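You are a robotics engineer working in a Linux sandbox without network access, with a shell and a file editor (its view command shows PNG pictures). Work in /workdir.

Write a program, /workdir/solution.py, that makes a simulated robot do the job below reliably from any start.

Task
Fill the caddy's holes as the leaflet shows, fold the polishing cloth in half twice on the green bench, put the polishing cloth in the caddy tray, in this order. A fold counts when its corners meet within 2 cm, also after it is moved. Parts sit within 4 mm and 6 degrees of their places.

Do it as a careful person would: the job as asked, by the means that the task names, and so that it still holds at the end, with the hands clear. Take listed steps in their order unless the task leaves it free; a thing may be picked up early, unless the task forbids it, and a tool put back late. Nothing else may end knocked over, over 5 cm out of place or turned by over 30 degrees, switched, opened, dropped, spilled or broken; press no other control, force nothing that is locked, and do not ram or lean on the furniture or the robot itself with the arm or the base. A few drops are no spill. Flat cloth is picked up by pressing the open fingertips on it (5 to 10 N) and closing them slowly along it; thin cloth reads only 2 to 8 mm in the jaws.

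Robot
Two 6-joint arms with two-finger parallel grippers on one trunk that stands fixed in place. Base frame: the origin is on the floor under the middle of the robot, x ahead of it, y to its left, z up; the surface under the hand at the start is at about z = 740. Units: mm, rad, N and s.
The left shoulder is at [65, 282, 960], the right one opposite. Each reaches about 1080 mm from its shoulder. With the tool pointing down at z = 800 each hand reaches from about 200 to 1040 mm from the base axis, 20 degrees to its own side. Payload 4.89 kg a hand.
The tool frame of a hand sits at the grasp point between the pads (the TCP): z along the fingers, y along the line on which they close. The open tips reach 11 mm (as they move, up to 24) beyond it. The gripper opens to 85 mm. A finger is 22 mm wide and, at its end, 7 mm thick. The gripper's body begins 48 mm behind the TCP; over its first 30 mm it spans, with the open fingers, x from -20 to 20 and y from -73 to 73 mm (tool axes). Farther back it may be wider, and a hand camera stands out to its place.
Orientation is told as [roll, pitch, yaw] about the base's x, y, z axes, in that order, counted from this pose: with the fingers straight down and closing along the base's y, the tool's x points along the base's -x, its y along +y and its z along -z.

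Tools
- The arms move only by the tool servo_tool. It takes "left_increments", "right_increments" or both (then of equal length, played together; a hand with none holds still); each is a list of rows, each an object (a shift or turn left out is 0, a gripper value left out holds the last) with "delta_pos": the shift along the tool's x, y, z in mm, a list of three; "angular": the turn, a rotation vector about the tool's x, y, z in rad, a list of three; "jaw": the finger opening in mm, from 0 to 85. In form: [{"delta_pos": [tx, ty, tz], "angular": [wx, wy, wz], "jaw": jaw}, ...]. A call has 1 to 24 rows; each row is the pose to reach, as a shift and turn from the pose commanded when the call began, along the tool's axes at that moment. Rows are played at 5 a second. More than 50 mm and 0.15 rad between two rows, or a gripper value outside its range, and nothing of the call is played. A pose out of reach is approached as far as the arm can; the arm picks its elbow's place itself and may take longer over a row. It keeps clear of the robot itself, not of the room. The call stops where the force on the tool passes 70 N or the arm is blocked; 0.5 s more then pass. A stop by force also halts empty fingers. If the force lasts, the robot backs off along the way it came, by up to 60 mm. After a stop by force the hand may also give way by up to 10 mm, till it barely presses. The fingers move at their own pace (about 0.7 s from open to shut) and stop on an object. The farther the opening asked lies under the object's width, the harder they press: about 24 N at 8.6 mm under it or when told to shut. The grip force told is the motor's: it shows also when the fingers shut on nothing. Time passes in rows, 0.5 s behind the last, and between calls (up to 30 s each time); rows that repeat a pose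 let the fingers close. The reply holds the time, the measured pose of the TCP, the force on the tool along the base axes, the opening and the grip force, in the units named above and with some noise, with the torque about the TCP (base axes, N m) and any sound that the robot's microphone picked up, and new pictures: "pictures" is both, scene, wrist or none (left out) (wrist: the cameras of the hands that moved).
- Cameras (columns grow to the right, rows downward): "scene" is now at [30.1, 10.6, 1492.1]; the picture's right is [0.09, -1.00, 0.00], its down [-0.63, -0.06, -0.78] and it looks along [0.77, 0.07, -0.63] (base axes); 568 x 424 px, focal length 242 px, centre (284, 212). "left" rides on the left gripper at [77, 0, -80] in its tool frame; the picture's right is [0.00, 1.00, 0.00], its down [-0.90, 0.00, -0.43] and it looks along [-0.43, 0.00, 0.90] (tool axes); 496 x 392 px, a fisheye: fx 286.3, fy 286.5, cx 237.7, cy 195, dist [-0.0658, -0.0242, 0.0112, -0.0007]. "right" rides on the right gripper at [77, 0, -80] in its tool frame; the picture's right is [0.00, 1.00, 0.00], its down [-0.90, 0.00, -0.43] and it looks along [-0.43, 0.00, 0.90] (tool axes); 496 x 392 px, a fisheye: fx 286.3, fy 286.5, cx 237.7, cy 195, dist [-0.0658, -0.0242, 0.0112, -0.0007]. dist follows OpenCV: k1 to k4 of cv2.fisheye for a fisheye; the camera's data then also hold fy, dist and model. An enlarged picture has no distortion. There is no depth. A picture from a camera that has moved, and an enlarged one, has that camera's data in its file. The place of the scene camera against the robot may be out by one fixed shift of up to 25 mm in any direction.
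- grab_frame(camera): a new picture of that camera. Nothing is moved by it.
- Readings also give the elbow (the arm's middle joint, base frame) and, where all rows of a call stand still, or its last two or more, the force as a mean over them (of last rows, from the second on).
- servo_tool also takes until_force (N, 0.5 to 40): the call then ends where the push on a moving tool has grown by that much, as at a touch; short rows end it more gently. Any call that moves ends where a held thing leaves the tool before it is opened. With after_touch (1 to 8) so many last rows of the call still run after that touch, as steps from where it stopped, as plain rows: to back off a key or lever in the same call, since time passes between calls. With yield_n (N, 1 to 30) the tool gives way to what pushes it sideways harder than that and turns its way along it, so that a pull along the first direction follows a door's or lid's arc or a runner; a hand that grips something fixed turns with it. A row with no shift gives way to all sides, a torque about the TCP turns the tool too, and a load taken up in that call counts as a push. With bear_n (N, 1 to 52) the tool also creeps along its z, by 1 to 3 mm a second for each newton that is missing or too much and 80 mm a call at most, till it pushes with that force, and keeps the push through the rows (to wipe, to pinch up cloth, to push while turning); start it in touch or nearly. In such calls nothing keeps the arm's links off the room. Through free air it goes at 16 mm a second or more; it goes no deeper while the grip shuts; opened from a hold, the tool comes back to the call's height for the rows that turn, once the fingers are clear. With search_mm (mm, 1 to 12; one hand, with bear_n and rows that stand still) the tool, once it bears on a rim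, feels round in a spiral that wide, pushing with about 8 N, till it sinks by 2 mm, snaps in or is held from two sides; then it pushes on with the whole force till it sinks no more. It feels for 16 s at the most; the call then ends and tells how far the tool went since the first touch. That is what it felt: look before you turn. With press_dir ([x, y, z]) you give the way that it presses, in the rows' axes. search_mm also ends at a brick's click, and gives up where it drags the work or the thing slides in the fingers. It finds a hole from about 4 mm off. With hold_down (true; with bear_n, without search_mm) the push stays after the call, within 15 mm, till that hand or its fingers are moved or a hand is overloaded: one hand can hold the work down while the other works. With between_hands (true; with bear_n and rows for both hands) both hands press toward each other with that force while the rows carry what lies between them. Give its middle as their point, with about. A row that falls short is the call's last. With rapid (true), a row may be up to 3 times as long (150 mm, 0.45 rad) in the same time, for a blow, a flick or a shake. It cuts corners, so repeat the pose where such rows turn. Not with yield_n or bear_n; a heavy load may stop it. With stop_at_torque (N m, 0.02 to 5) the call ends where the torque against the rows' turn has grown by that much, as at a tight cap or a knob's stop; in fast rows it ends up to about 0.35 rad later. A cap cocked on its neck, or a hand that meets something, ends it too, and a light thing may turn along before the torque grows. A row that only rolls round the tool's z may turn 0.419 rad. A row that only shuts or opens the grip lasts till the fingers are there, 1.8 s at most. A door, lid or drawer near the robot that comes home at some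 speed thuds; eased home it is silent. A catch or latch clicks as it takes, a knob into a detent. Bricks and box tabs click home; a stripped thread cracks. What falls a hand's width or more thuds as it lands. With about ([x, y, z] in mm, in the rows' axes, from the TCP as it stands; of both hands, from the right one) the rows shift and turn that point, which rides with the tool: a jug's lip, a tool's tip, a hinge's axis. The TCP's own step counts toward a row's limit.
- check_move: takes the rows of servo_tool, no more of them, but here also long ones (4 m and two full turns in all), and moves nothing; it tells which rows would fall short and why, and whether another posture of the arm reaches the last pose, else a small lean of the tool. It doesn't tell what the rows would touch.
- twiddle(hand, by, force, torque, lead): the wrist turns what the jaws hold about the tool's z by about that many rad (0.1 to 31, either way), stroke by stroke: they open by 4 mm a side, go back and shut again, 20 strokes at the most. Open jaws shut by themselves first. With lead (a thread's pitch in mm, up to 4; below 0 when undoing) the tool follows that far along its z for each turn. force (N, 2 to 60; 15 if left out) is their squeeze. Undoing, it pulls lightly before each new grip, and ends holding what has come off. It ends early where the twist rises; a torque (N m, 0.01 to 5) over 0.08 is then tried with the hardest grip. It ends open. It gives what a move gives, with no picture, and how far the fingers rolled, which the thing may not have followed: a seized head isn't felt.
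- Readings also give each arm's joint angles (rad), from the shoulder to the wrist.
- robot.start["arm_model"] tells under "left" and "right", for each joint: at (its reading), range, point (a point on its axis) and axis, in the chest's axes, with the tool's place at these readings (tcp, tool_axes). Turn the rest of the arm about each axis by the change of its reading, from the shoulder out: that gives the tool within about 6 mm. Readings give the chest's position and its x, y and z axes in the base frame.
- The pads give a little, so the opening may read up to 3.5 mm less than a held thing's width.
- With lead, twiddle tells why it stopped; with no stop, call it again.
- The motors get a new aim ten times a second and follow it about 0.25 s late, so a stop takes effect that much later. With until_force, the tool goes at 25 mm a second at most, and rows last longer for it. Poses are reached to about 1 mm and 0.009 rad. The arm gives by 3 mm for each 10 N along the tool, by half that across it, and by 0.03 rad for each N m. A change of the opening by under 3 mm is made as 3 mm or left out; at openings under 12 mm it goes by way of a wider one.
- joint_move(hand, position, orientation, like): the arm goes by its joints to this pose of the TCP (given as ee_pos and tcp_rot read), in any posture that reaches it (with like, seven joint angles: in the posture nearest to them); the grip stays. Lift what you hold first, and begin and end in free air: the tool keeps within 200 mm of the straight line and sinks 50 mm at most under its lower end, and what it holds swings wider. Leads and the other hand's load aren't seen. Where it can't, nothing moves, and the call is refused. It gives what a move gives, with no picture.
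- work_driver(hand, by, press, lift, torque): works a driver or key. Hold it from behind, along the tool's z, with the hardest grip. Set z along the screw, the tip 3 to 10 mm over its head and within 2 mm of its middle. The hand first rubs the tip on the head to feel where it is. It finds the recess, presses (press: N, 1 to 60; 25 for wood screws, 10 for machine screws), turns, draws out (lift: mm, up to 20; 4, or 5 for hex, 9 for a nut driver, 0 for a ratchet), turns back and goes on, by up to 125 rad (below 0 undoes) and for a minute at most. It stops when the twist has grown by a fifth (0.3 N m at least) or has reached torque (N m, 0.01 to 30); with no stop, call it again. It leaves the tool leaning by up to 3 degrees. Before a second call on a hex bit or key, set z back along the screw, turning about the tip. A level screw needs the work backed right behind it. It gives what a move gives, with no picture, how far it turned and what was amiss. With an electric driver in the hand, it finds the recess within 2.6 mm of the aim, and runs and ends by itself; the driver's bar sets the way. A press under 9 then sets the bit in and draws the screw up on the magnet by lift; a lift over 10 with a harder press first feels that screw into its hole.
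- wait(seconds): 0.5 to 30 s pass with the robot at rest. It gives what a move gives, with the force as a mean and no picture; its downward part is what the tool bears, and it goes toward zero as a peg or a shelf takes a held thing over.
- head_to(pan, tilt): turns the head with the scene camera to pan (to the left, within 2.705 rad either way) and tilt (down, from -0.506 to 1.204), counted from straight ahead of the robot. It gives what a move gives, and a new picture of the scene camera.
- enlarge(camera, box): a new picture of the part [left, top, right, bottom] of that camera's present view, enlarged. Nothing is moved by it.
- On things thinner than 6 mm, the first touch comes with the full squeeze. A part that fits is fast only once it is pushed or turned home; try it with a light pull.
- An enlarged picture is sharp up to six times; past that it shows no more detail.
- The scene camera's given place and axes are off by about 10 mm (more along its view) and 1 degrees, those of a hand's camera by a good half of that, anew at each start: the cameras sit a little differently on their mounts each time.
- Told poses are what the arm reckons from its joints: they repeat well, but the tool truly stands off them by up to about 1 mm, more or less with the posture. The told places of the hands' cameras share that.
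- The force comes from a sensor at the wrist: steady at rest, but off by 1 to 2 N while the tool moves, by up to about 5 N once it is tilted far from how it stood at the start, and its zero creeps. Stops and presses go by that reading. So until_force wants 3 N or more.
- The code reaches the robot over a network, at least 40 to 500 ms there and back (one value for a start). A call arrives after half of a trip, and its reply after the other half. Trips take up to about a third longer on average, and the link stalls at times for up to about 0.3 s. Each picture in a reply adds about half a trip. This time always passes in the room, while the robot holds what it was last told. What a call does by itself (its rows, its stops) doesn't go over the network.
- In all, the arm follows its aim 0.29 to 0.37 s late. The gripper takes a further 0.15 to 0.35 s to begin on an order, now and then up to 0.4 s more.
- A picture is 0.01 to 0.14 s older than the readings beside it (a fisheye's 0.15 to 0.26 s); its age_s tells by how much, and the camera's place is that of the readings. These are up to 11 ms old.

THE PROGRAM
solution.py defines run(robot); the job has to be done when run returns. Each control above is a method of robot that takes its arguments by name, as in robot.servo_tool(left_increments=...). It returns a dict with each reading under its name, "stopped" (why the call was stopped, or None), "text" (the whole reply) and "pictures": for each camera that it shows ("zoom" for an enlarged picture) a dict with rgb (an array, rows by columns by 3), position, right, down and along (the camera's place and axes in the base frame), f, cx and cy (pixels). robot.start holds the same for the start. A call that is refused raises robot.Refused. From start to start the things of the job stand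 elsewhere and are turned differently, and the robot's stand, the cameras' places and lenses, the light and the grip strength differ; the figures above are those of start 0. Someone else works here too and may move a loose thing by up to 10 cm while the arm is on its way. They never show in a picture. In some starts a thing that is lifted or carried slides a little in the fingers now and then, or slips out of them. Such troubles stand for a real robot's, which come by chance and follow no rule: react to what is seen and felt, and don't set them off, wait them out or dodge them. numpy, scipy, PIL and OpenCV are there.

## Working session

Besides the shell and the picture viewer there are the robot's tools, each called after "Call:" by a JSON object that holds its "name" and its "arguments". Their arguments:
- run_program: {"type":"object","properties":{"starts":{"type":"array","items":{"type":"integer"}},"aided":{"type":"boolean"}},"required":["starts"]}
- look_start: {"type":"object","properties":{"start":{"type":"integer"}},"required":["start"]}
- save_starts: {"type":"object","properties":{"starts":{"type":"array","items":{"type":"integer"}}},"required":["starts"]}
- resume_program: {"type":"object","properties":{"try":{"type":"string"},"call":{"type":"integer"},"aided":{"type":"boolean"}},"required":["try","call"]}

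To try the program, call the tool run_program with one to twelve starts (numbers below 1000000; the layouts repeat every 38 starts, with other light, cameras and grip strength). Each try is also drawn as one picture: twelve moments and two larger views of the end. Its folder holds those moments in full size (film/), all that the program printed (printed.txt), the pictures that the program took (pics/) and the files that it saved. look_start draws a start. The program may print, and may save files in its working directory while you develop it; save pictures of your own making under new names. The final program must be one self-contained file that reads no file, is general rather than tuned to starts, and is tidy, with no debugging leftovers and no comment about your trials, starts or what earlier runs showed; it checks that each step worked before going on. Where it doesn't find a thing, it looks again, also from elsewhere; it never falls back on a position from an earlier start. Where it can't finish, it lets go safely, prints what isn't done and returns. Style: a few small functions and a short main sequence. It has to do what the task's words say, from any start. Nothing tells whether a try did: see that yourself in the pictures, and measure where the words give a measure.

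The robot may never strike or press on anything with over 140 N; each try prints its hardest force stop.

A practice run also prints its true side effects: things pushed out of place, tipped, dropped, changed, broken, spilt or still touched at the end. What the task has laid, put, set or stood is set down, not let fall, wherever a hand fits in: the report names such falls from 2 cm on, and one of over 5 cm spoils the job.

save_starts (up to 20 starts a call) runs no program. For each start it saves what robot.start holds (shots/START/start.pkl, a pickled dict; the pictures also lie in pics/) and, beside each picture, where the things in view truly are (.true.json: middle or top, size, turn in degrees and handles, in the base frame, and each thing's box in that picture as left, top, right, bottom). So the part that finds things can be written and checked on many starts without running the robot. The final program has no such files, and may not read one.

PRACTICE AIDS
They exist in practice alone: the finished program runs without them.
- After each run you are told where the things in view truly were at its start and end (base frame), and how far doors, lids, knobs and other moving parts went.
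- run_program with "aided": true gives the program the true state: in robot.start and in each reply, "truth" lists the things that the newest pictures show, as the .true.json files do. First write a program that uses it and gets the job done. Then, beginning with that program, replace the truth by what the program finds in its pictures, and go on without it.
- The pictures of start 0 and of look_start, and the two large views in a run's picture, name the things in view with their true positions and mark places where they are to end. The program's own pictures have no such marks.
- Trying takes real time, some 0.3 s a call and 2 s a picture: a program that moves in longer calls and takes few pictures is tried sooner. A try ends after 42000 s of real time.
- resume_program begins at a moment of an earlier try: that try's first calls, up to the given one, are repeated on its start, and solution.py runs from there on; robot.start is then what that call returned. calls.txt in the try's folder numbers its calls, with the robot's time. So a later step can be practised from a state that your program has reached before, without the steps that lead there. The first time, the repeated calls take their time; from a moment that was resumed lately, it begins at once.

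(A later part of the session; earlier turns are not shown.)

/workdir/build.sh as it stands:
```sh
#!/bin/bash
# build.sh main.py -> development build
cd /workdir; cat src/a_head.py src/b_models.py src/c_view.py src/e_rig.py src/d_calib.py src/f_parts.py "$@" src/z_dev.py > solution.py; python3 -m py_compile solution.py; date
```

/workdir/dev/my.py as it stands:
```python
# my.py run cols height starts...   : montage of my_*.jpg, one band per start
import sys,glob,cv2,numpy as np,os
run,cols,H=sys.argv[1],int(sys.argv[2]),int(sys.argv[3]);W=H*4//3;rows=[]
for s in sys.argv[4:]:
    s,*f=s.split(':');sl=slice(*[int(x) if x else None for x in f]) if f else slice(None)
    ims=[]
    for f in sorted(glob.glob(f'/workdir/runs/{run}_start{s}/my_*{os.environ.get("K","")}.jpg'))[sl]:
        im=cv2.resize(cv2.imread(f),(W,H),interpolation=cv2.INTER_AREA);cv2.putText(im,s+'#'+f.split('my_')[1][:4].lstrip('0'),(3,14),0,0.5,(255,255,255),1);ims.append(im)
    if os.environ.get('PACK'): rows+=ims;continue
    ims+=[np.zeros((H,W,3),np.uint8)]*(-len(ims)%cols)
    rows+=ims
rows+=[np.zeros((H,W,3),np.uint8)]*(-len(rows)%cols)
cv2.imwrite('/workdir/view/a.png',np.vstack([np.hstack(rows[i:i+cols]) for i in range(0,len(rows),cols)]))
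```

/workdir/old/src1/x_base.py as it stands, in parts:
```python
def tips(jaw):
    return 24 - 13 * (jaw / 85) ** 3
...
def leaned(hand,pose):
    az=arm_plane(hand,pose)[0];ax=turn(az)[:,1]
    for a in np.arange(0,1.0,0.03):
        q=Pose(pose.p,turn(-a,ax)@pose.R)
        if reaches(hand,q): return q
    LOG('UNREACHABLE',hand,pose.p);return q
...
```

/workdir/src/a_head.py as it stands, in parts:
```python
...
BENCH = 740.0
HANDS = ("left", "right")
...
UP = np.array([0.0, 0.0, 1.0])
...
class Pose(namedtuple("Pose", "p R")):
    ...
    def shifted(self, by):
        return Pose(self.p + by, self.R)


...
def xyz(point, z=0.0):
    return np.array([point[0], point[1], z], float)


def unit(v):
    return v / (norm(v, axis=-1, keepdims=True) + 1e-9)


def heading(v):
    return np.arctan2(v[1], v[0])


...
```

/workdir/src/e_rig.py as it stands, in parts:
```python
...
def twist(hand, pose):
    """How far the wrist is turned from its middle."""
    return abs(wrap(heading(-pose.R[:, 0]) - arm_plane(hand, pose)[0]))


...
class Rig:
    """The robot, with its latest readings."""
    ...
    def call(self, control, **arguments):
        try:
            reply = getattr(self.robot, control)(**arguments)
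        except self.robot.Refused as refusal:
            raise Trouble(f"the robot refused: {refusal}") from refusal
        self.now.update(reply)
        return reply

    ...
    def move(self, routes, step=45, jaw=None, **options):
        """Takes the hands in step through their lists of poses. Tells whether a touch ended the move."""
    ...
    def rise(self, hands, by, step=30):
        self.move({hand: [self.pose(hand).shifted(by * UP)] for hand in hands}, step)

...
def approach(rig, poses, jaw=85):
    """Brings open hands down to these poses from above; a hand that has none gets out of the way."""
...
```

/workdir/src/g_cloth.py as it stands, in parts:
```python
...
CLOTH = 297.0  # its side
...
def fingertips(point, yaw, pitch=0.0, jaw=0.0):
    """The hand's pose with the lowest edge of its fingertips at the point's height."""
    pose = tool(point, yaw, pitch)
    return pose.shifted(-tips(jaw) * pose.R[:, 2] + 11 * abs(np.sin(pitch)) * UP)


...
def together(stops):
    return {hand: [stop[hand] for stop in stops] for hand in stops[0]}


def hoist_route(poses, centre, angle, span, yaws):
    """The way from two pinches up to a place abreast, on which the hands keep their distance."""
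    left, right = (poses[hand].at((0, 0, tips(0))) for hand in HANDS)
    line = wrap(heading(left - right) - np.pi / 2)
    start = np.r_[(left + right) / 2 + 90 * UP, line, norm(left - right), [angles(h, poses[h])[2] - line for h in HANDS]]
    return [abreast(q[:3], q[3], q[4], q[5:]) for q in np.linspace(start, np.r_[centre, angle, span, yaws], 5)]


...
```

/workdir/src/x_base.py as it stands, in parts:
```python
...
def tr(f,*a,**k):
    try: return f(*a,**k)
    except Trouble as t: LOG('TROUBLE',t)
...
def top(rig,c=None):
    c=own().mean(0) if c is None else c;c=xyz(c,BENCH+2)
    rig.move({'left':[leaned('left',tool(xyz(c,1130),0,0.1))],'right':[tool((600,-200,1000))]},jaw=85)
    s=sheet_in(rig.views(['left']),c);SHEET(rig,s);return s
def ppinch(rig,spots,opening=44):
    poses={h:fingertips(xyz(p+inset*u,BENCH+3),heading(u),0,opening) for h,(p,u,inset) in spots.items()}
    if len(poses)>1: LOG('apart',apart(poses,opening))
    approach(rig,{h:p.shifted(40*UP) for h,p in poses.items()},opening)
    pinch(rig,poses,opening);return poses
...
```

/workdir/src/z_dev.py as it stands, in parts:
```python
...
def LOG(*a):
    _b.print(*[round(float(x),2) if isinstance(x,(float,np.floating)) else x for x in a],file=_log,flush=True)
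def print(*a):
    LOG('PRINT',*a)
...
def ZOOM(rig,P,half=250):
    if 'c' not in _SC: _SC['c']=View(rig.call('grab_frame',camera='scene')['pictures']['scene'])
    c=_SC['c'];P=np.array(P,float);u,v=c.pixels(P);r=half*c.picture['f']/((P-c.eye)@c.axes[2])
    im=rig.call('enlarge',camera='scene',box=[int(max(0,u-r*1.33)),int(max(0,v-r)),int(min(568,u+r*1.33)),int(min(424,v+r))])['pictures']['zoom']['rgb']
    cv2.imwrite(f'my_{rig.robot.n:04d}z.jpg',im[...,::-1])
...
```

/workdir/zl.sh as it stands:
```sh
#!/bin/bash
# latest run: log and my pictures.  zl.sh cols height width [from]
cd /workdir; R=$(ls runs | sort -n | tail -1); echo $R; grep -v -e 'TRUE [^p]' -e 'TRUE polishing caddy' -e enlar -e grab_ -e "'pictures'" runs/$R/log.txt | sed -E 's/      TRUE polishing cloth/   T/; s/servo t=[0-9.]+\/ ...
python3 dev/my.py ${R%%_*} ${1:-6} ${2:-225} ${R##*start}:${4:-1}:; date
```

View /workdir/view/a.png

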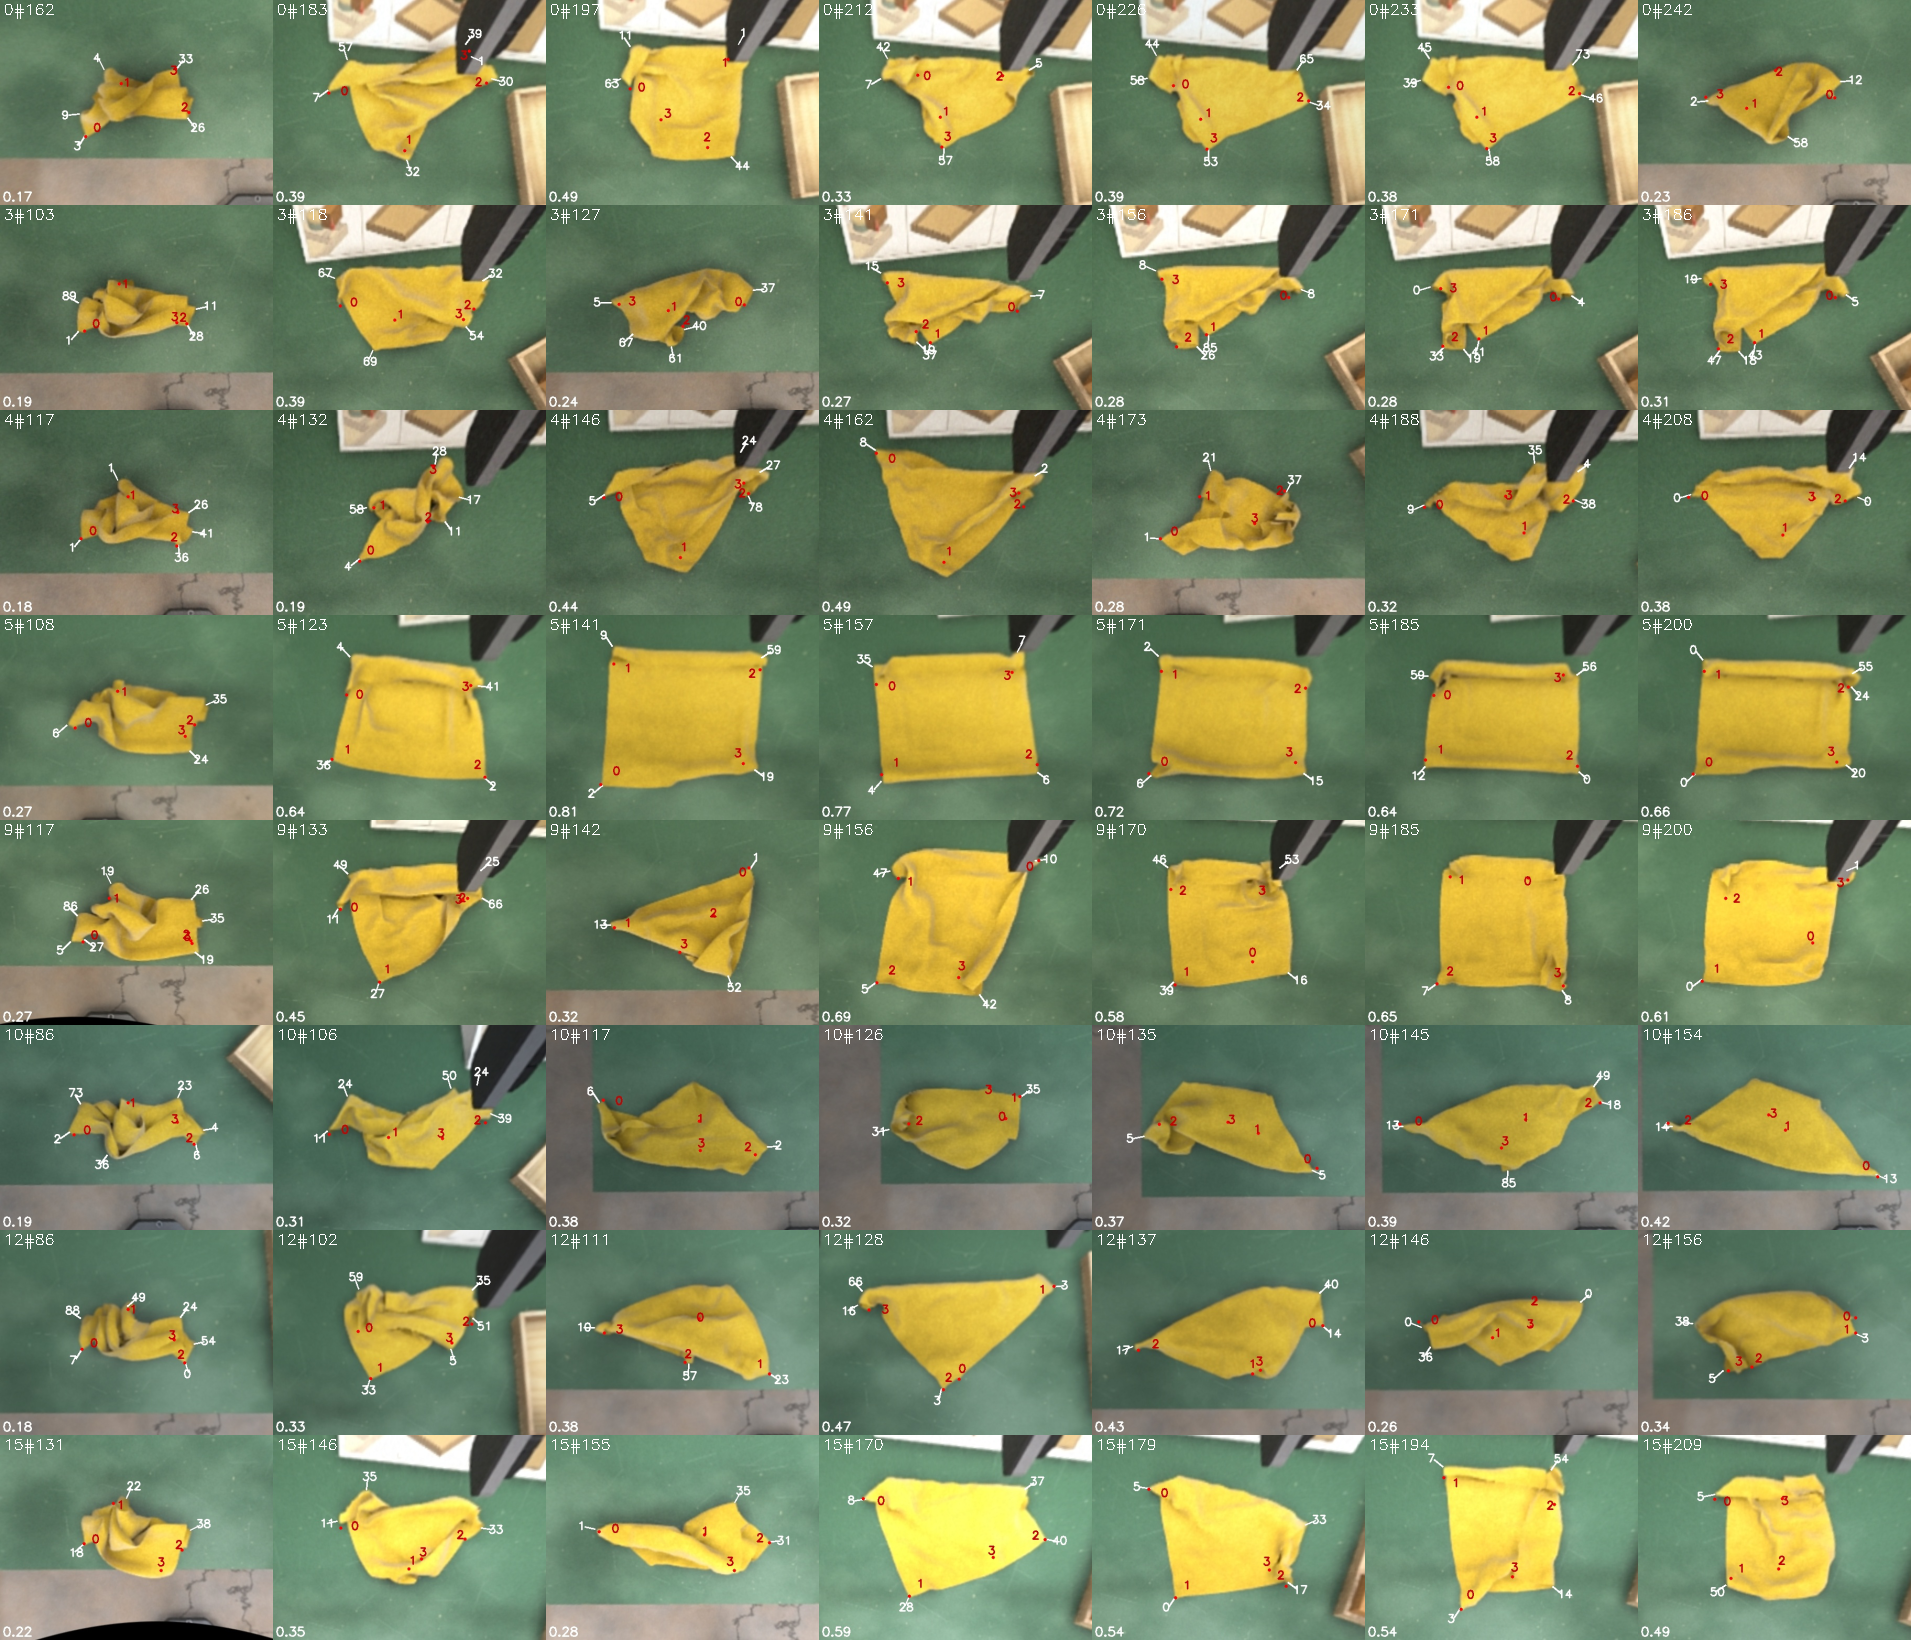

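```bash
cd /workdir && grep -n -A3 -e '#170 ' runs/029_start9/log.txt | cut -c1-250; grep 'TRUE polishing cloth' runs/029_start9/log.txt | sed -n 1p; awk '/#17[01] /{print last} /TRUE polishing cloth/{last=$0}' runs/029_start9/log.txt; grep SITE runs/029_start*/log.txt; sed -n 168,172p runs/029_start9/calls.txt | cut -c1-100
```

```text
295:  #170 servo t=437.9/888 L1 [735.3 140.4 1130.2] [0 6 0] F[-0.6 0.2 -0.2] w85.1 g0 R1 [735.5 -141.3 1129.7] [0 6 0] F[-1.1 -0.2 -0.6] w85.1 g0 {'pictures': 'wrist'}
296-SHEET 0.58 (759,-75) a103 d16 (959,-59) a120 d53 (960,155) a122 d46 (741,144) a114 d39
297-HOLD (62, [array([753.1, 130.8, 761.5]), array([769.8, -61.1, 761.5])], array([-0.8,  0.8]), 193)
298-  #171 servo t=441.5/890 L11 [752.9 131.6 821.9] [  0   0 -47] F[-0.4 0.2 0.1] w64.0 g0 R11 [771.5 -60.3 822.2] [ 0  0 52] F[-1.2 -1.0 -0.2] w64.4 g0 
      TRUE polishing cloth [[623, 131, 741], [706, 81, 742], [625, -75, 741], [620, -77, 741]] 0.28 805.0
      TRUE polishing cloth [[780, -7, 741], [736, 141, 755], [918, 149, 753], [918, -28, 775]] 0.57 775.0
      TRUE polishing cloth [[780, -7, 741], [736, 141, 755], [918, 149, 753], [918, -28, 775]] 0.57 775.0
runs/029_start0/log.txt:SITE 530.0 675.0 -63.34
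runs/029_start10/log.txt:SITE 530.0 625.0 135.59
runs/029_start12/log.txt:SITE 580.0 675.0 103.58
runs/029_start15/log.txt:SITE 580.0 525.0 -90
runs/029_start2/log.txt:SITE 530.0 675.0 89.91
runs/029_start23/log.txt:SITE 530.0 475.0 -90
runs/029_start27/log.txt:SITE 530.0 575.0 -90
runs/029_start3/log.txt:SITE 530.0 575.0 -90
runs/029_start31/log.txt:SITE 630.0 575.0 -64.8
runs/029_start4/log.txt:SITE 535.0 575.0 -90
runs/029_start5/log.txt:SITE 530.0 475.0 -90
runs/029_start9/log.txt:SITE 585.0 475.0 -90
168 434.1 s servo_tool
169 436.8 s servo_tool
170 437.9 s servo_tool
171 441.5 s servo_tool
172 443.4 s servo_tool
```

```bash
cd /workdir && cat >> src/x_base.py <<'EOF'
def wipe(rig,hand,start,out,force=5,to=80):
    out=unit(xyz(out))
    pose=min((leaned(hand,fingertips(xyz(start,BENCH+4),heading(out)+s*np.pi/2)) for s in(1,-1)),key=lambda p:twist(hand,p))
    approach(rig,{hand:pose.shifted(50*UP)},0)
    rig.move({hand:[pose]},15)
    rows=[{}]*3+[{'jaw':float(w),'delta_pos':((w/2*out)@pose.R+(0,0,tips(0)-tips(w))).tolist()} for w in np.arange(8,to+1,6)]
    rig.rows({hand:rows+rows[-1:]*2},bear_n=force)
    rig.rise([hand],120)
def mounts(rig,run):
    rig.mounts=_pickle.load(open(f'/workdir/runs/{run}/mounts.pkl','rb'))
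EOF
cat > src/x1.py <<'EOF'
def run(robot):
    rig=Rig(robot);rig.call('wait',seconds=0.5)
    try: mounts(rig,'029_start9')
    except Exception as e: LOG('nomounts',e)
    c=np.array([850,40,745.]);ZOOM(rig,c,150);top(rig,c)
    for hand,s,o in (('left',(778,99),(-1,1)),('left',(890,130),(1,0.3)),('right',(890,0),(1,-1))):
        tr(wipe,rig,hand,s,o);top(rig,c);ZOOM(rig,c,150)
EOF
./build.sh src/g_cloth.py src/x_base.py src/x1.py
```

```text
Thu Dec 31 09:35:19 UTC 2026
```

Call:
{"name": "resume_program", "arguments": {"try": "029_start9", "call": 170, "aided": true}}

```text
start 9: the program ran to its end; ended at 498 s after 26 calls; force stops 0; side effects: none; picture: runs/036_start9/film.png
truly, at the start (base frame, mm): polishing caddy middle [835.0, -493.0, 754.0], turned 74.0 degrees; shellac bottle middle [897.0, -123.0, 798.0], turned -85.0 degrees; oil dropper middle [799.0, -267.0, 791.0], turned -96.0 degrees; beeswax jar middle [861.0, 126.0, 767.0], turned 18.0 degrees; cork block middle [970.0, -8.0, 762.0], turned 44.0 degrees; polishing cloth middle [662.0, 30.0, 757.0], its own corners [[623.0, 131.0, 741.0], [706.0, 81.0, 742.0], [625.0, -75.0, 741.0], [620.0, -77.0, 741.0]], 28% lying open; caddy tray top [872.0, -504.0, 746.0], turned 74.0 degrees
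truly, at the end (base frame, mm): polishing caddy middle [834.0, -491.0, 754.0], turned 74.0 degrees; shellac bottle middle [709.0, -536.0, 804.0], turned -116.0 degrees; oil dropper middle [721.0, -491.0, 797.0], turned 172.0 degrees; beeswax jar middle [736.0, -436.0, 773.0], turned -73.0 degrees; cork block middle [753.0, -381.0, 768.0], turned 74.0 degrees; polishing cloth middle [910.0, 47.0, 745.0], its own corners [[773.0, -14.0, 741.0], [782.0, 181.0, 754.0], [984.0, 174.0, 754.0], [1039.0, -23.0, 753.0]], 64% lying open; green bench top [928.0, -120.0, 740.0], turned -90.0 degrees; caddy tray top [871.0, -502.0, 746.0], turned 74.0 degrees; leaflet middle [1142.0, -91.0, 873.0], turned -93.0 degrees
real 78
```

```bash
cd /workdir && ./zl.sh 4 330 170 0
```

```text
036_start9
   T [[780,-7,741],[736,141,755],[918,149,753],[918,-28,775]] 0.57 775
  #1 wait t=439/1 {'seconds': 0.5}
  #4 L5 [842 43 1133] [ -5 -12   0] F[-1.0 -0.3 0.0] w85 g0 R5 [600 -197 999] [0 0 0] F[-0.6 -0.5 -0.7] w85 g0 
SHEET 0.57 (758,-74) a105 d33 (958,-60) a103 d27 (958,155) a114 d26 (738,143) a110 d30
  #6 L11 [778 98 817] [ 0  0 45] F[-0.2 0.5 -0.2] w0.0 g25 R11 [539 -519 1120] [0 0 0] F[-0.5 0.1 -0.7] w0.0 g26 
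  #7 L4 [778 98 768] [ 0  0 45] F[-0.7 0.2 0.1] w0.0 g24 
  #8 L18 [750 126 753] [ 0  0 45] F[0.4 -1.1 4.0] w80 g2 {'bear_n': 5}
   T [[765,18,741],[705,171,753],[891,172,752],[895,-2,774]] 0.6 775
  #9 L5 [749 126 871] [ 0  0 45] F[-1.1 -0.1 -0.6] w80 g0 
   T [[759,22,741],[701,173,755],[883,177,752],[888,2,774]] 0.6 775
  #10 L8 [843 41 1132] [ -5 -12   0] F[-1.1 -0.7 -0.5] w85 g0 R8 [600 -200 999] [0 0 0] F[-1.0 -0.8 -0.6] w84 g0 
SHEET 0.56 (720,-39) a100 d7 (930,-35) a117 d44 (924,185) a114 d23 (707,175) a87 d0
  #13 L15 [890 131 818] [  0   1 -73] F[-1.1 0.0 0.4] w0.0 g26 R15 [541 -521 1119] [0 0 0] F[-0.7 0.0 -0.3] w0.0 g24 
  #14 L4 [889 129 767] [  0   0 -73] F[-0.5 -0.1 -0.2] w0.0 g26 
   T [[759,22,741],[701,173,755],[883,177,752],[889,2,774]] 0.6 775
  #15 L18 [928 140 753] [  0   0 -74] F[-1.7 0.3 3.1] w81 g2 {'bear_n': 5}
   T [[755,20,741],[776,222,755],[982,200,763],[927,29,774]] 0.63 775
  #16 L5 [928 141 871] [  0   0 -74] F[-0.2 0.5 -0.6] w80 g0 
   T [[755,20,741],[775,222,755],[979,203,753],[927,28,773]] 0.63 775
  #17 L12 [842 41 1133] [ -5 -12   1] F[-1.0 -0.1 -0.6] w85 g0 R12 [599 -199 1000] [0 0 0] F[-0.7 -0.7 -0.7] w84 g0 
SHEET 0.62 (757,-23) a101 d14 (966,-18) a119 d47 (1004,205) a114 d56 (777,223) a108 d27
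  #20 L17 [540 519 1119] [0 0 0] F[-0.4 0.2 -0.5] w0.0 g26 R17 [887 -0.3 818] [-2 -4 45] F[-0.9 -0.9 -1.0] w0.0 g21 
  #21 R4 [887 0.0 768] [-2 -4 45] F[-0.6 -0.5 -0.2] w0.0 g21 
   T [[755,20,741],[775,222,755],[979,203,753],[928,28,773]] 0.63 775
  #22 R18 [918 -28 752] [-2 -5 45] F[-2.0 -1.1 4.5] w82 g1 {'bear_n': 5}
   T [[776,-16,741],[783,179,754],[984,174,754],[1041,-26,754]] 0.64 786
  #23 R5 [916 -29 844] [-2 -5 45] F[-0.1 -0.6 -1.0] w80 g0  right hand out of reach,approached as far as the arm can: row 5 (row 5: joint 3 at its end (1 is at the should
   T [[773,-14,741],[782,181,754],[984,174,754],[1039,-23,753]] 0.64 784
  #24 L13 [844 43 1132] [ -5 -12   0] F[-1.1 -0.2 -0.1] w85 g0 R13 [599 -197 999] [0 0 0] F[-0.7 -0.8 -0.7] w85 g0 
SHEET 0.64 (779,-56) a97 d0 (1039,-33) a124 d84 (1048,-9) a80 d1 (1012,173) a125 d81 (785,182) a112 d34
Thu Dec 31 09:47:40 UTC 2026
```

View /workdir/view/a.png

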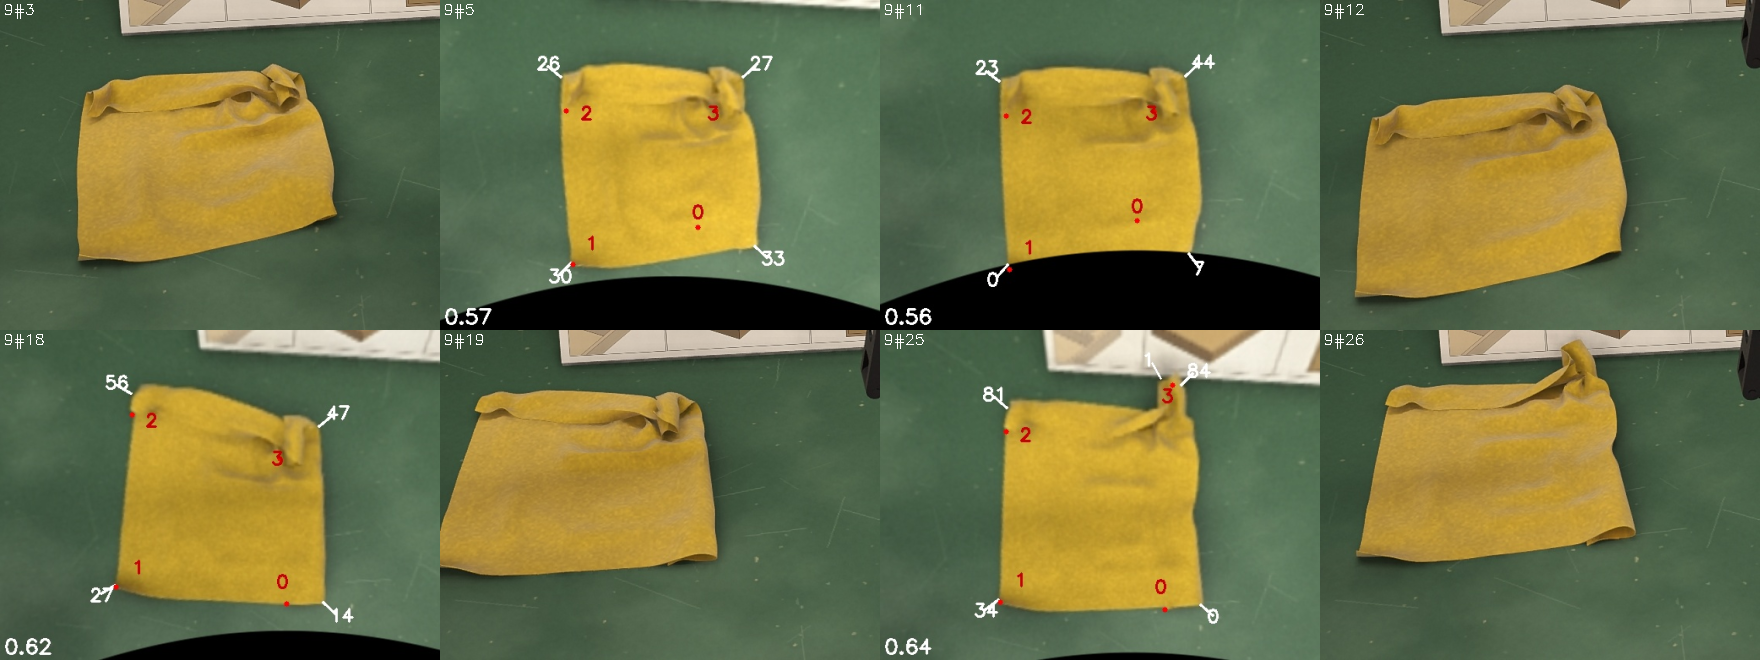

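```bash
cd /workdir && cat > src/x1.py <<'EOF'
def shake(rig,hands,v,pattern):
    rig.rows({h:[{'delta_pos':((k*np.array(v,float))@rig.pose(h).R).tolist()} for k in pattern] for h in hands},rapid=True)
def run(robot):
    rig=Rig(robot);rig.call('wait',seconds=0.5)
    poses=ppinch(rig,{'left':(np.array([736,141,740.]),unit(np.array([1,-1,0.])),3),'right':(np.array([758,-75,740.]),unit(np.array([1,1,0.])),3)})
    yaws=np.radians([-45,45]);foot=np.array([620,40,BENCH]);span=205
    rig.move(together(hoist_route(poses,foot+(CLOTH+80)*UP,0,span,yaws)),35)
    Z=lambda:(rig.call('wait',seconds=1.5),ZOOM(rig,foot+220*UP,180))
    Z()
    shake(rig,HANDS,(70,0,0),[1,-1]*6+[0]);Z()
    shake(rig,HANDS,(70,0,0),[1,1,-1,-1]*4+[0]);Z()
    shake(rig,HANDS,(70,0,0),[1,0,-1]*6+[0]);Z()
    shake(rig,HANDS,(0,0,70),[1,-1]*6+[0]);Z()
    shake(rig,HANDS,(140,0,0),[1,0,-1,0]*4+[0]);Z()
EOF
./build.sh src/g_cloth.py src/x_base.py src/x1.py
```

```text
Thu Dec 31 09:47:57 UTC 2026
```

Call:
{"name": "resume_program", "arguments": {"try": "029_start9", "call": 170, "aided": true}}

```text
start 9: the program ran to its end; ended at 496 s after 23 calls; force stops 0; side effects: pk cloth is still touched; picture: runs/037_start9/film.png
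truly, at the start (base frame, mm): polishing caddy middle [835.0, -493.0, 754.0], turned 74.0 degrees; shellac bottle middle [897.0, -123.0, 798.0], turned -85.0 degrees; oil dropper middle [799.0, -267.0, 791.0], turned -96.0 degrees; beeswax jar middle [861.0, 126.0, 767.0], turned 18.0 degrees; cork block middle [970.0, -8.0, 762.0], turned 44.0 degrees; polishing cloth middle [662.0, 30.0, 757.0], its own corners [[623.0, 131.0, 741.0], [706.0, 81.0, 742.0], [625.0, -75.0, 741.0], [620.0, -77.0, 741.0]], 28% lying open; caddy tray top [872.0, -504.0, 746.0], turned 74.0 degrees
truly, at the end (base frame, mm): polishing caddy middle [834.0, -491.0, 754.0], turned 74.0 degrees; shellac bottle middle [709.0, -536.0, 804.0], turned -116.0 degrees; oil dropper middle [721.0, -491.0, 797.0], turned 172.0 degrees; beeswax jar middle [736.0, -436.0, 773.0], turned -73.0 degrees; cork block middle [753.0, -381.0, 768.0], turned 74.0 degrees; polishing cloth middle [638.0, 8.0, 992.0], its own corners [[621.0, -11.0, 1082.0], [622.0, 141.0, 1129.0], [612.0, 125.0, 832.0], [664.0, -110.0, 865.0]], 13% lying open; green bench top [928.0, -120.0, 740.0], turned -90.0 degrees; caddy tray top [871.0, -502.0, 746.0], turned 74.0 degrees
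real 137
```

```bash
cd /workdir && ./zl.sh 3 400 170 0
```

```text
037_start9
   T [[780,-7,741],[736,141,755],[918,149,753],[918,-28,775]] 0.57 775
  #1 wait t=439/1 {'seconds': 0.5}
apart 1015
  #2 L10 [738 139 806] [  0   0 -45] F[0.0 -0.1 0.1] w44 g0 R10 [761 -71 805] [ 0  0 45] F[-0.9 -1.1 -0.1] w44 g0 
  #3 L3 [737 139 764] [  0   0 -45] F[-0.3 -0.2 0.3] w44 g0 R3 [759 -73 765] [ 0  0 45] F[-0.5 -0.3 0.2] w44 g0 
  #4 L14 [738 138 764] [  0   0 -45] F[-1.6 0.3 7.1] w1.1 g32 R14 [760 -72 764] [ 0  0 45] F[-0.8 -1.1 6.5] w1.5 g32 {'bear_n': 7}
   T [[779,-7,743],[739,137,755],[906,153,752],[918,-24,775]] 0.54 775
  #5 L15 [619 143 1137] [  0   0 -45] F[-0.2 0.3 -0.4] w1.1 g33 R15 [619 -63 1137] [ 0  0 45] F[-1.0 -0.3 -0.7] w1.5 g32 
   T [[613,-13,1089],[621,142,1129],[619,117,835],[660,-101,869]] 0.14 1135
  #6 wait t=454/29 {'seconds': 1.5}
   T [[614,-13,1089],[621,142,1129],[632,118,835],[672,-93,869]] 0.14 1135
   T [[614,-12,1089],[621,142,1129],[635,119,835],[667,-94,868]] 0.14 1135
   T [[613,-12,1089],[621,142,1129],[634,118,835],[663,-96,868]] 0.14 1135
  #9 L13 [620 142 1138] [  0   0 -45] F[-0.8 0.0 0.2] w1.1 g32 R13 [619 -62 1137] [ 0  0 45] F[-0.9 -0.8 0.0] w1.5 g32 {'rapid': True}
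   T [[616,-10,1089],[622,141,1130],[604,127,834],[643,-118,869]] 0.13 1135
  #10 wait t=462/49 {'seconds': 1.5}
   T [[617,-10,1088],[622,141,1130],[614,127,834],[659,-108,868]] 0.13 1135
   T [[617,-10,1088],[622,141,1130],[613,127,834],[668,-105,868]] 0.13 1135
  #12 L17 [620 143 1138] [  0   0 -45] F[-0.8 -0.3 -0.6] w1.1 g32 R17 [620 -62 1136] [ 0  0 45] F[-0.5 -0.6 -0.9] w1.5 g32 {'rapid': True}
   T [[619,-18,1079],[622,142,1130],[667,132,836],[741,-77,880]] 0.21 1135
  #13 wait t=469/68 {'seconds': 1.5}
   T [[611,-19,1082],[621,142,1130],[605,126,835],[678,-99,867]] 0.15 1135
   T [[609,-19,1083],[621,142,1130],[603,127,835],[655,-109,866]] 0.14 1135
  #15 L19 [618 143 1139] [  0   0 -45] F[-0.5 0.4 -0.3] w1.1 g32 R19 [618 -62 1138] [ 0  0 45] F[-0.7 -0.5 -1.1] w1.5 g32 {'rapid': True}
   T [[616,-10,1085],[620,142,1131],[588,125,837],[611,-107,870]] 0.14 1136
  #16 wait t=478/93 {'seconds': 1.5}
   T [[618,-10,1085],[620,142,1131],[613,126,834],[663,-107,868]] 0.14 1136
   T [[617,-10,1085],[620,142,1131],[606,126,835],[660,-100,866]] 0.14 1136
  #18 L13 [620 143 1136] [  0   0 -45] F[-0.3 0.0 -0.1] w1.1 g32 R13 [620 -62 1136] [ 0  0 45] F[-0.9 -0.6 -0.2] w1.1 g32 {'rapid': True}
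   T [[617,-16,1081],[622,142,1128],[613,123,831],[650,-108,866]] 0.14 1135
  #19 wait t=485/111 {'seconds': 1.5}
   T [[617,-16,1081],[622,142,1128],[612,123,831],[656,-108,866]] 0.14 1134
  #21 L17 [620 143 1136] [  0   0 -45] F[-0.5 0.8 -0.6] w1.5 g32 R17 [620 -62 1136] [ 0  0 45] F[-0.7 -0.6 -0.6] w1.1 g32 {'rapid': True}
   T [[624,-10,1083],[622,141,1129],[649,129,832],[734,-69,876]] 0.16 1135
  #22 wait t=495/136 {'seconds': 1.5}
   T [[621,-10,1083],[622,141,1129],[611,125,832],[689,-106,868]] 0.13 1135
   T [[620,-11,1082],[622,141,1129],[609,125,832],[676,-103,865]] 0.12 1135
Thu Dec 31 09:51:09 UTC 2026
```

View /workdir/view/a.png

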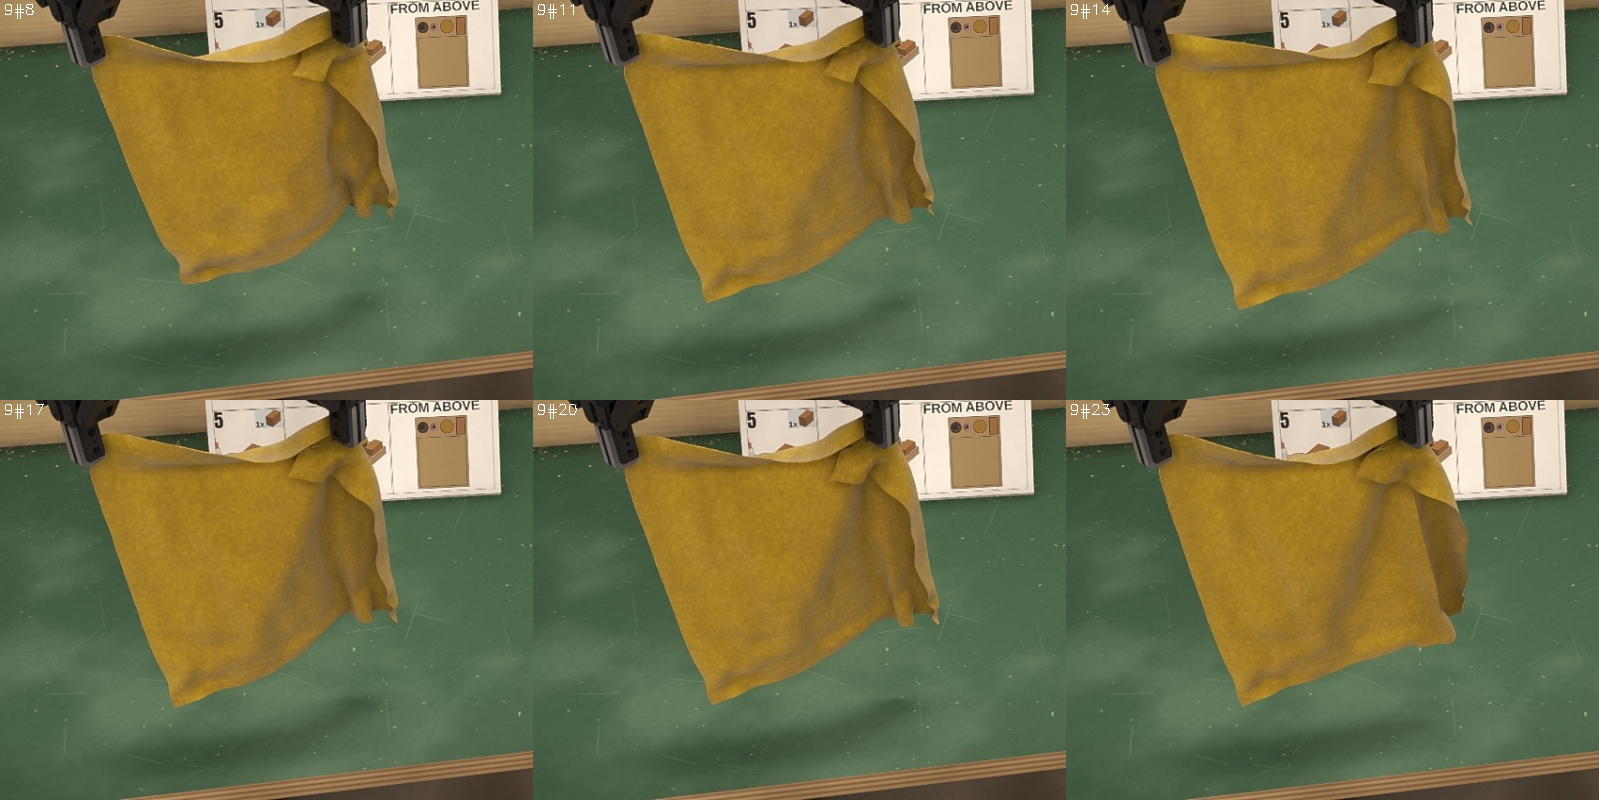

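```bash
cd /workdir && python3 - <<'EOF'
import glob,re
for f in sorted(glob.glob('runs/0[23][0-9]_*/log.txt')):
    last={};cloth='029' not in f
    for l in open(f):
        if l.startswith('SITE'): cloth=True
        if not l.startswith('  #'): continue
        for h,z,w,g in re.findall(r'([LR])\d+ \[\S+ \S+ (\S+)\].*? w(\S+) g(\d+)',l):
            w=float(w);g=int(g)
            if h in last and last[h][1]>10 and last[h][0]>0.5 and w<0.4 and g>10: print(f,cloth,last[h],l[:150].strip())
            last[h]=(w,g)
EOF
grep -h -i -e slip -e slid -e 'left the' runs/029*/log.txt | cut -c1-260 | head -20
```

```text
  #40 servo t=99.7/187 L14 [699.4 60.1 838.0] [  0   0 -15] F[-0.1 0.1 0.3] w15.5 g0  stopped in row 14 (left hand): the held thing left the tool; the commanded pose is now the measured one
PRINT Trying again: stopped in row 14 (left hand): the held thing left the tool; the commanded pose is now the measured one
  #103 servo t=242.0/328 R7 [700.0 59.5 866.0] [ 0  0 30] F[0.4 0.3 0.0] w44.6 g0  stopped in row 5 (right hand): the held thing left the tool; the commanded pose is now the measured one
PRINT Trying again: stopped in row 5 (right hand): the held thing left the tool; the commanded pose is now the measured one
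  #165 servo t=368.2/455 L18 [591.5 408.0 761.4] [  0   0 -31] F[-0.1 0.3 1.6] w50.2 g0 R18 [617.3 238.0 761.1] [ 0  0 38] F[0.6 -0.6 3.4] w54.8 g0 {'bear_n': 7} stopped in row 6 (left hand): the held thing left the tool; the commanded pose is now the measured
  #200 servo t=453.1/773 L18 [909.9 158.3 762.0] [   0    0 -146] F[0.2 0.3 1.1] w49.2 g0 R18 [730.0 -13.2 762.6] [ 0 -1 43] F[-0.3 -0.3 2.1] w48.5 g0 {'bear_n': 7} stopped in row 7 (left hand): the held thing left the tool; the commanded pose is now the measu
  #245 servo t=588.9/1247 L18 [648.8 352.8 764.1] [  0   0 -86] F[-0.1 0.5 1.3] w30.0 g0 R18 [681.7 141.2 764.0] [ 0  0 95] F[0.5 0.3 0.8] w28.4 g0 {'bear_n': 7} stopped in row 11 (left hand): the held thing left the tool; the commanded pose is now the measure
  #89 servo t=211.2/299 L18 [639.8 364.1 760.9] [  0   0 -56] F[-0.7 0.5 0.5] w54.7 g0 R18 [628.0 144.7 760.4] [  0   0 100] F[0.7 0.2 1.5] w52.5 g0 {'bear_n': 7} stopped in row 6 (right hand): the held thing left the tool; the commanded pose is now the measur
  #109 servo t=255.2/460 L18 [913.3 388.3 760.1] [ 0  0 21] F[-0.3 0.9 1.7] w52.5 g0 {'bear_n': 7} stopped in row 6 (left hand): the held thing left the tool; the commanded pose is now the measured one
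  #110 servo t=257.7/464 L15 [913.3 388.1 762.7] [ 0  0 21] F[0.2 0.7 0.7] w33.9 g0 {'bear_n': 7} stopped in row 7 (left hand): the held thing left the tool; the commanded pose is now the measured one
  #138 servo t=355.2/742 L18 [589.3 327.9 760.4] [ 0  0 65] F[-0.7 1.0 0.4] w54.7 g0 {'bear_n': 7} stopped in row 6 (left hand): the held thing left the tool; the commanded pose is now the measured one
  #157 servo t=418.9/886 L18 [650.4 542.7 760.4] [  0   0 -86] F[-0.2 1.1 1.9] w51.5 g0 R18 [567.5 208.0 760.6] [ 0  0 68] F[0.4 -0.3 1.2] w51.8 g0 {'bear_n': 7} stopped in row 6 (left hand): the held thing left the tool; the commanded pose is now the measured
  #89 servo t=232.2/322 L18 [720.7 389.7 763.5] [ -1   0 -31] F[0.1 -1.4 3.4] w39.5 g1 R18 [694.8 211.3 764.7] [ 1  0 16] F[0.3 0.5 0.8] w37.2 g1 {'bear_n': 7} stopped in row 9 (left hand): the held thing left the tool; the commanded pose is now the measured o
  #114 servo t=310.4/601 L18 [695.9 519.4 760.4] [  0   0 -91] F[0.6 0.1 0.2] w52.5 g0 R18 [619.2 228.8 762.0] [ 0  0 56] F[-0.5 -1.3 4.7] w45.5 g2 {'bear_n': 7} stopped in row 6 (left hand): the held thing left the tool; the commanded pose is now the measured
  #115 servo t=313.1/611 L15 [696.2 519.1 762.0] [  0   0 -91] F[0.0 -0.4 0.4] w42.5 g0 R15 [620.4 229.3 762.8] [ 0  0 56] F[0.6 -0.3 1.2] w40.5 g0 {'bear_n': 7} stopped in row 6 (left hand): the held thing left the tool; the commanded pose is now the measured
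  #149 servo t=439.7/956 L18 [733.4 245.1 760.6] [  0   0 -50] F[0.2 -0.4 2.3] w49.5 g0 {'bear_n': 7} stopped in row 7 (left hand): the held thing left the tool; the commanded pose is now the measured one
  #158 servo t=394.6/667 L18 [715.2 328.1 762.7] [   0    0 -102] F[-0.4 -0.5 -0.7] w40.0 g0 R18 [755.3 90.7 763.6] [  0   0 150] F[0.3 -1.2 4.7] w38.9 g1 {'bear_n': 7} stopped in row 9 (left hand): the held thing left the tool; the commanded pose is now the m
  #174 servo t=443.7/795 L15 [738.5 124.0 886.0] [  0   1 -27] F[0.0 -0.1 -0.3] w0.0 g21 R15 [817.2 -114.2 886.8] [ 0  0 74] F[0.2 -0.2 0.9] w2.0 g27  stopped in row 6 (left hand): the held thing left the tool; the commanded pose is now the measured one
PRINT Trying again: stopped in row 6 (left hand): the held thing left the tool; the commanded pose is now the measured one
  #182 servo t=461.5/832 L18 [746.3 93.8 760.8] [  0   0 -36] F[0.1 -0.1 0.3] w52.5 g0 R18 [774.0 -98.1 760.9] [-1  0 50] F[0.2 -0.8 2.7] w53.9 g1 {'bear_n': 7} stopped in row 6 (left hand): the held thing left the tool; the commanded pose is now the measured 
```

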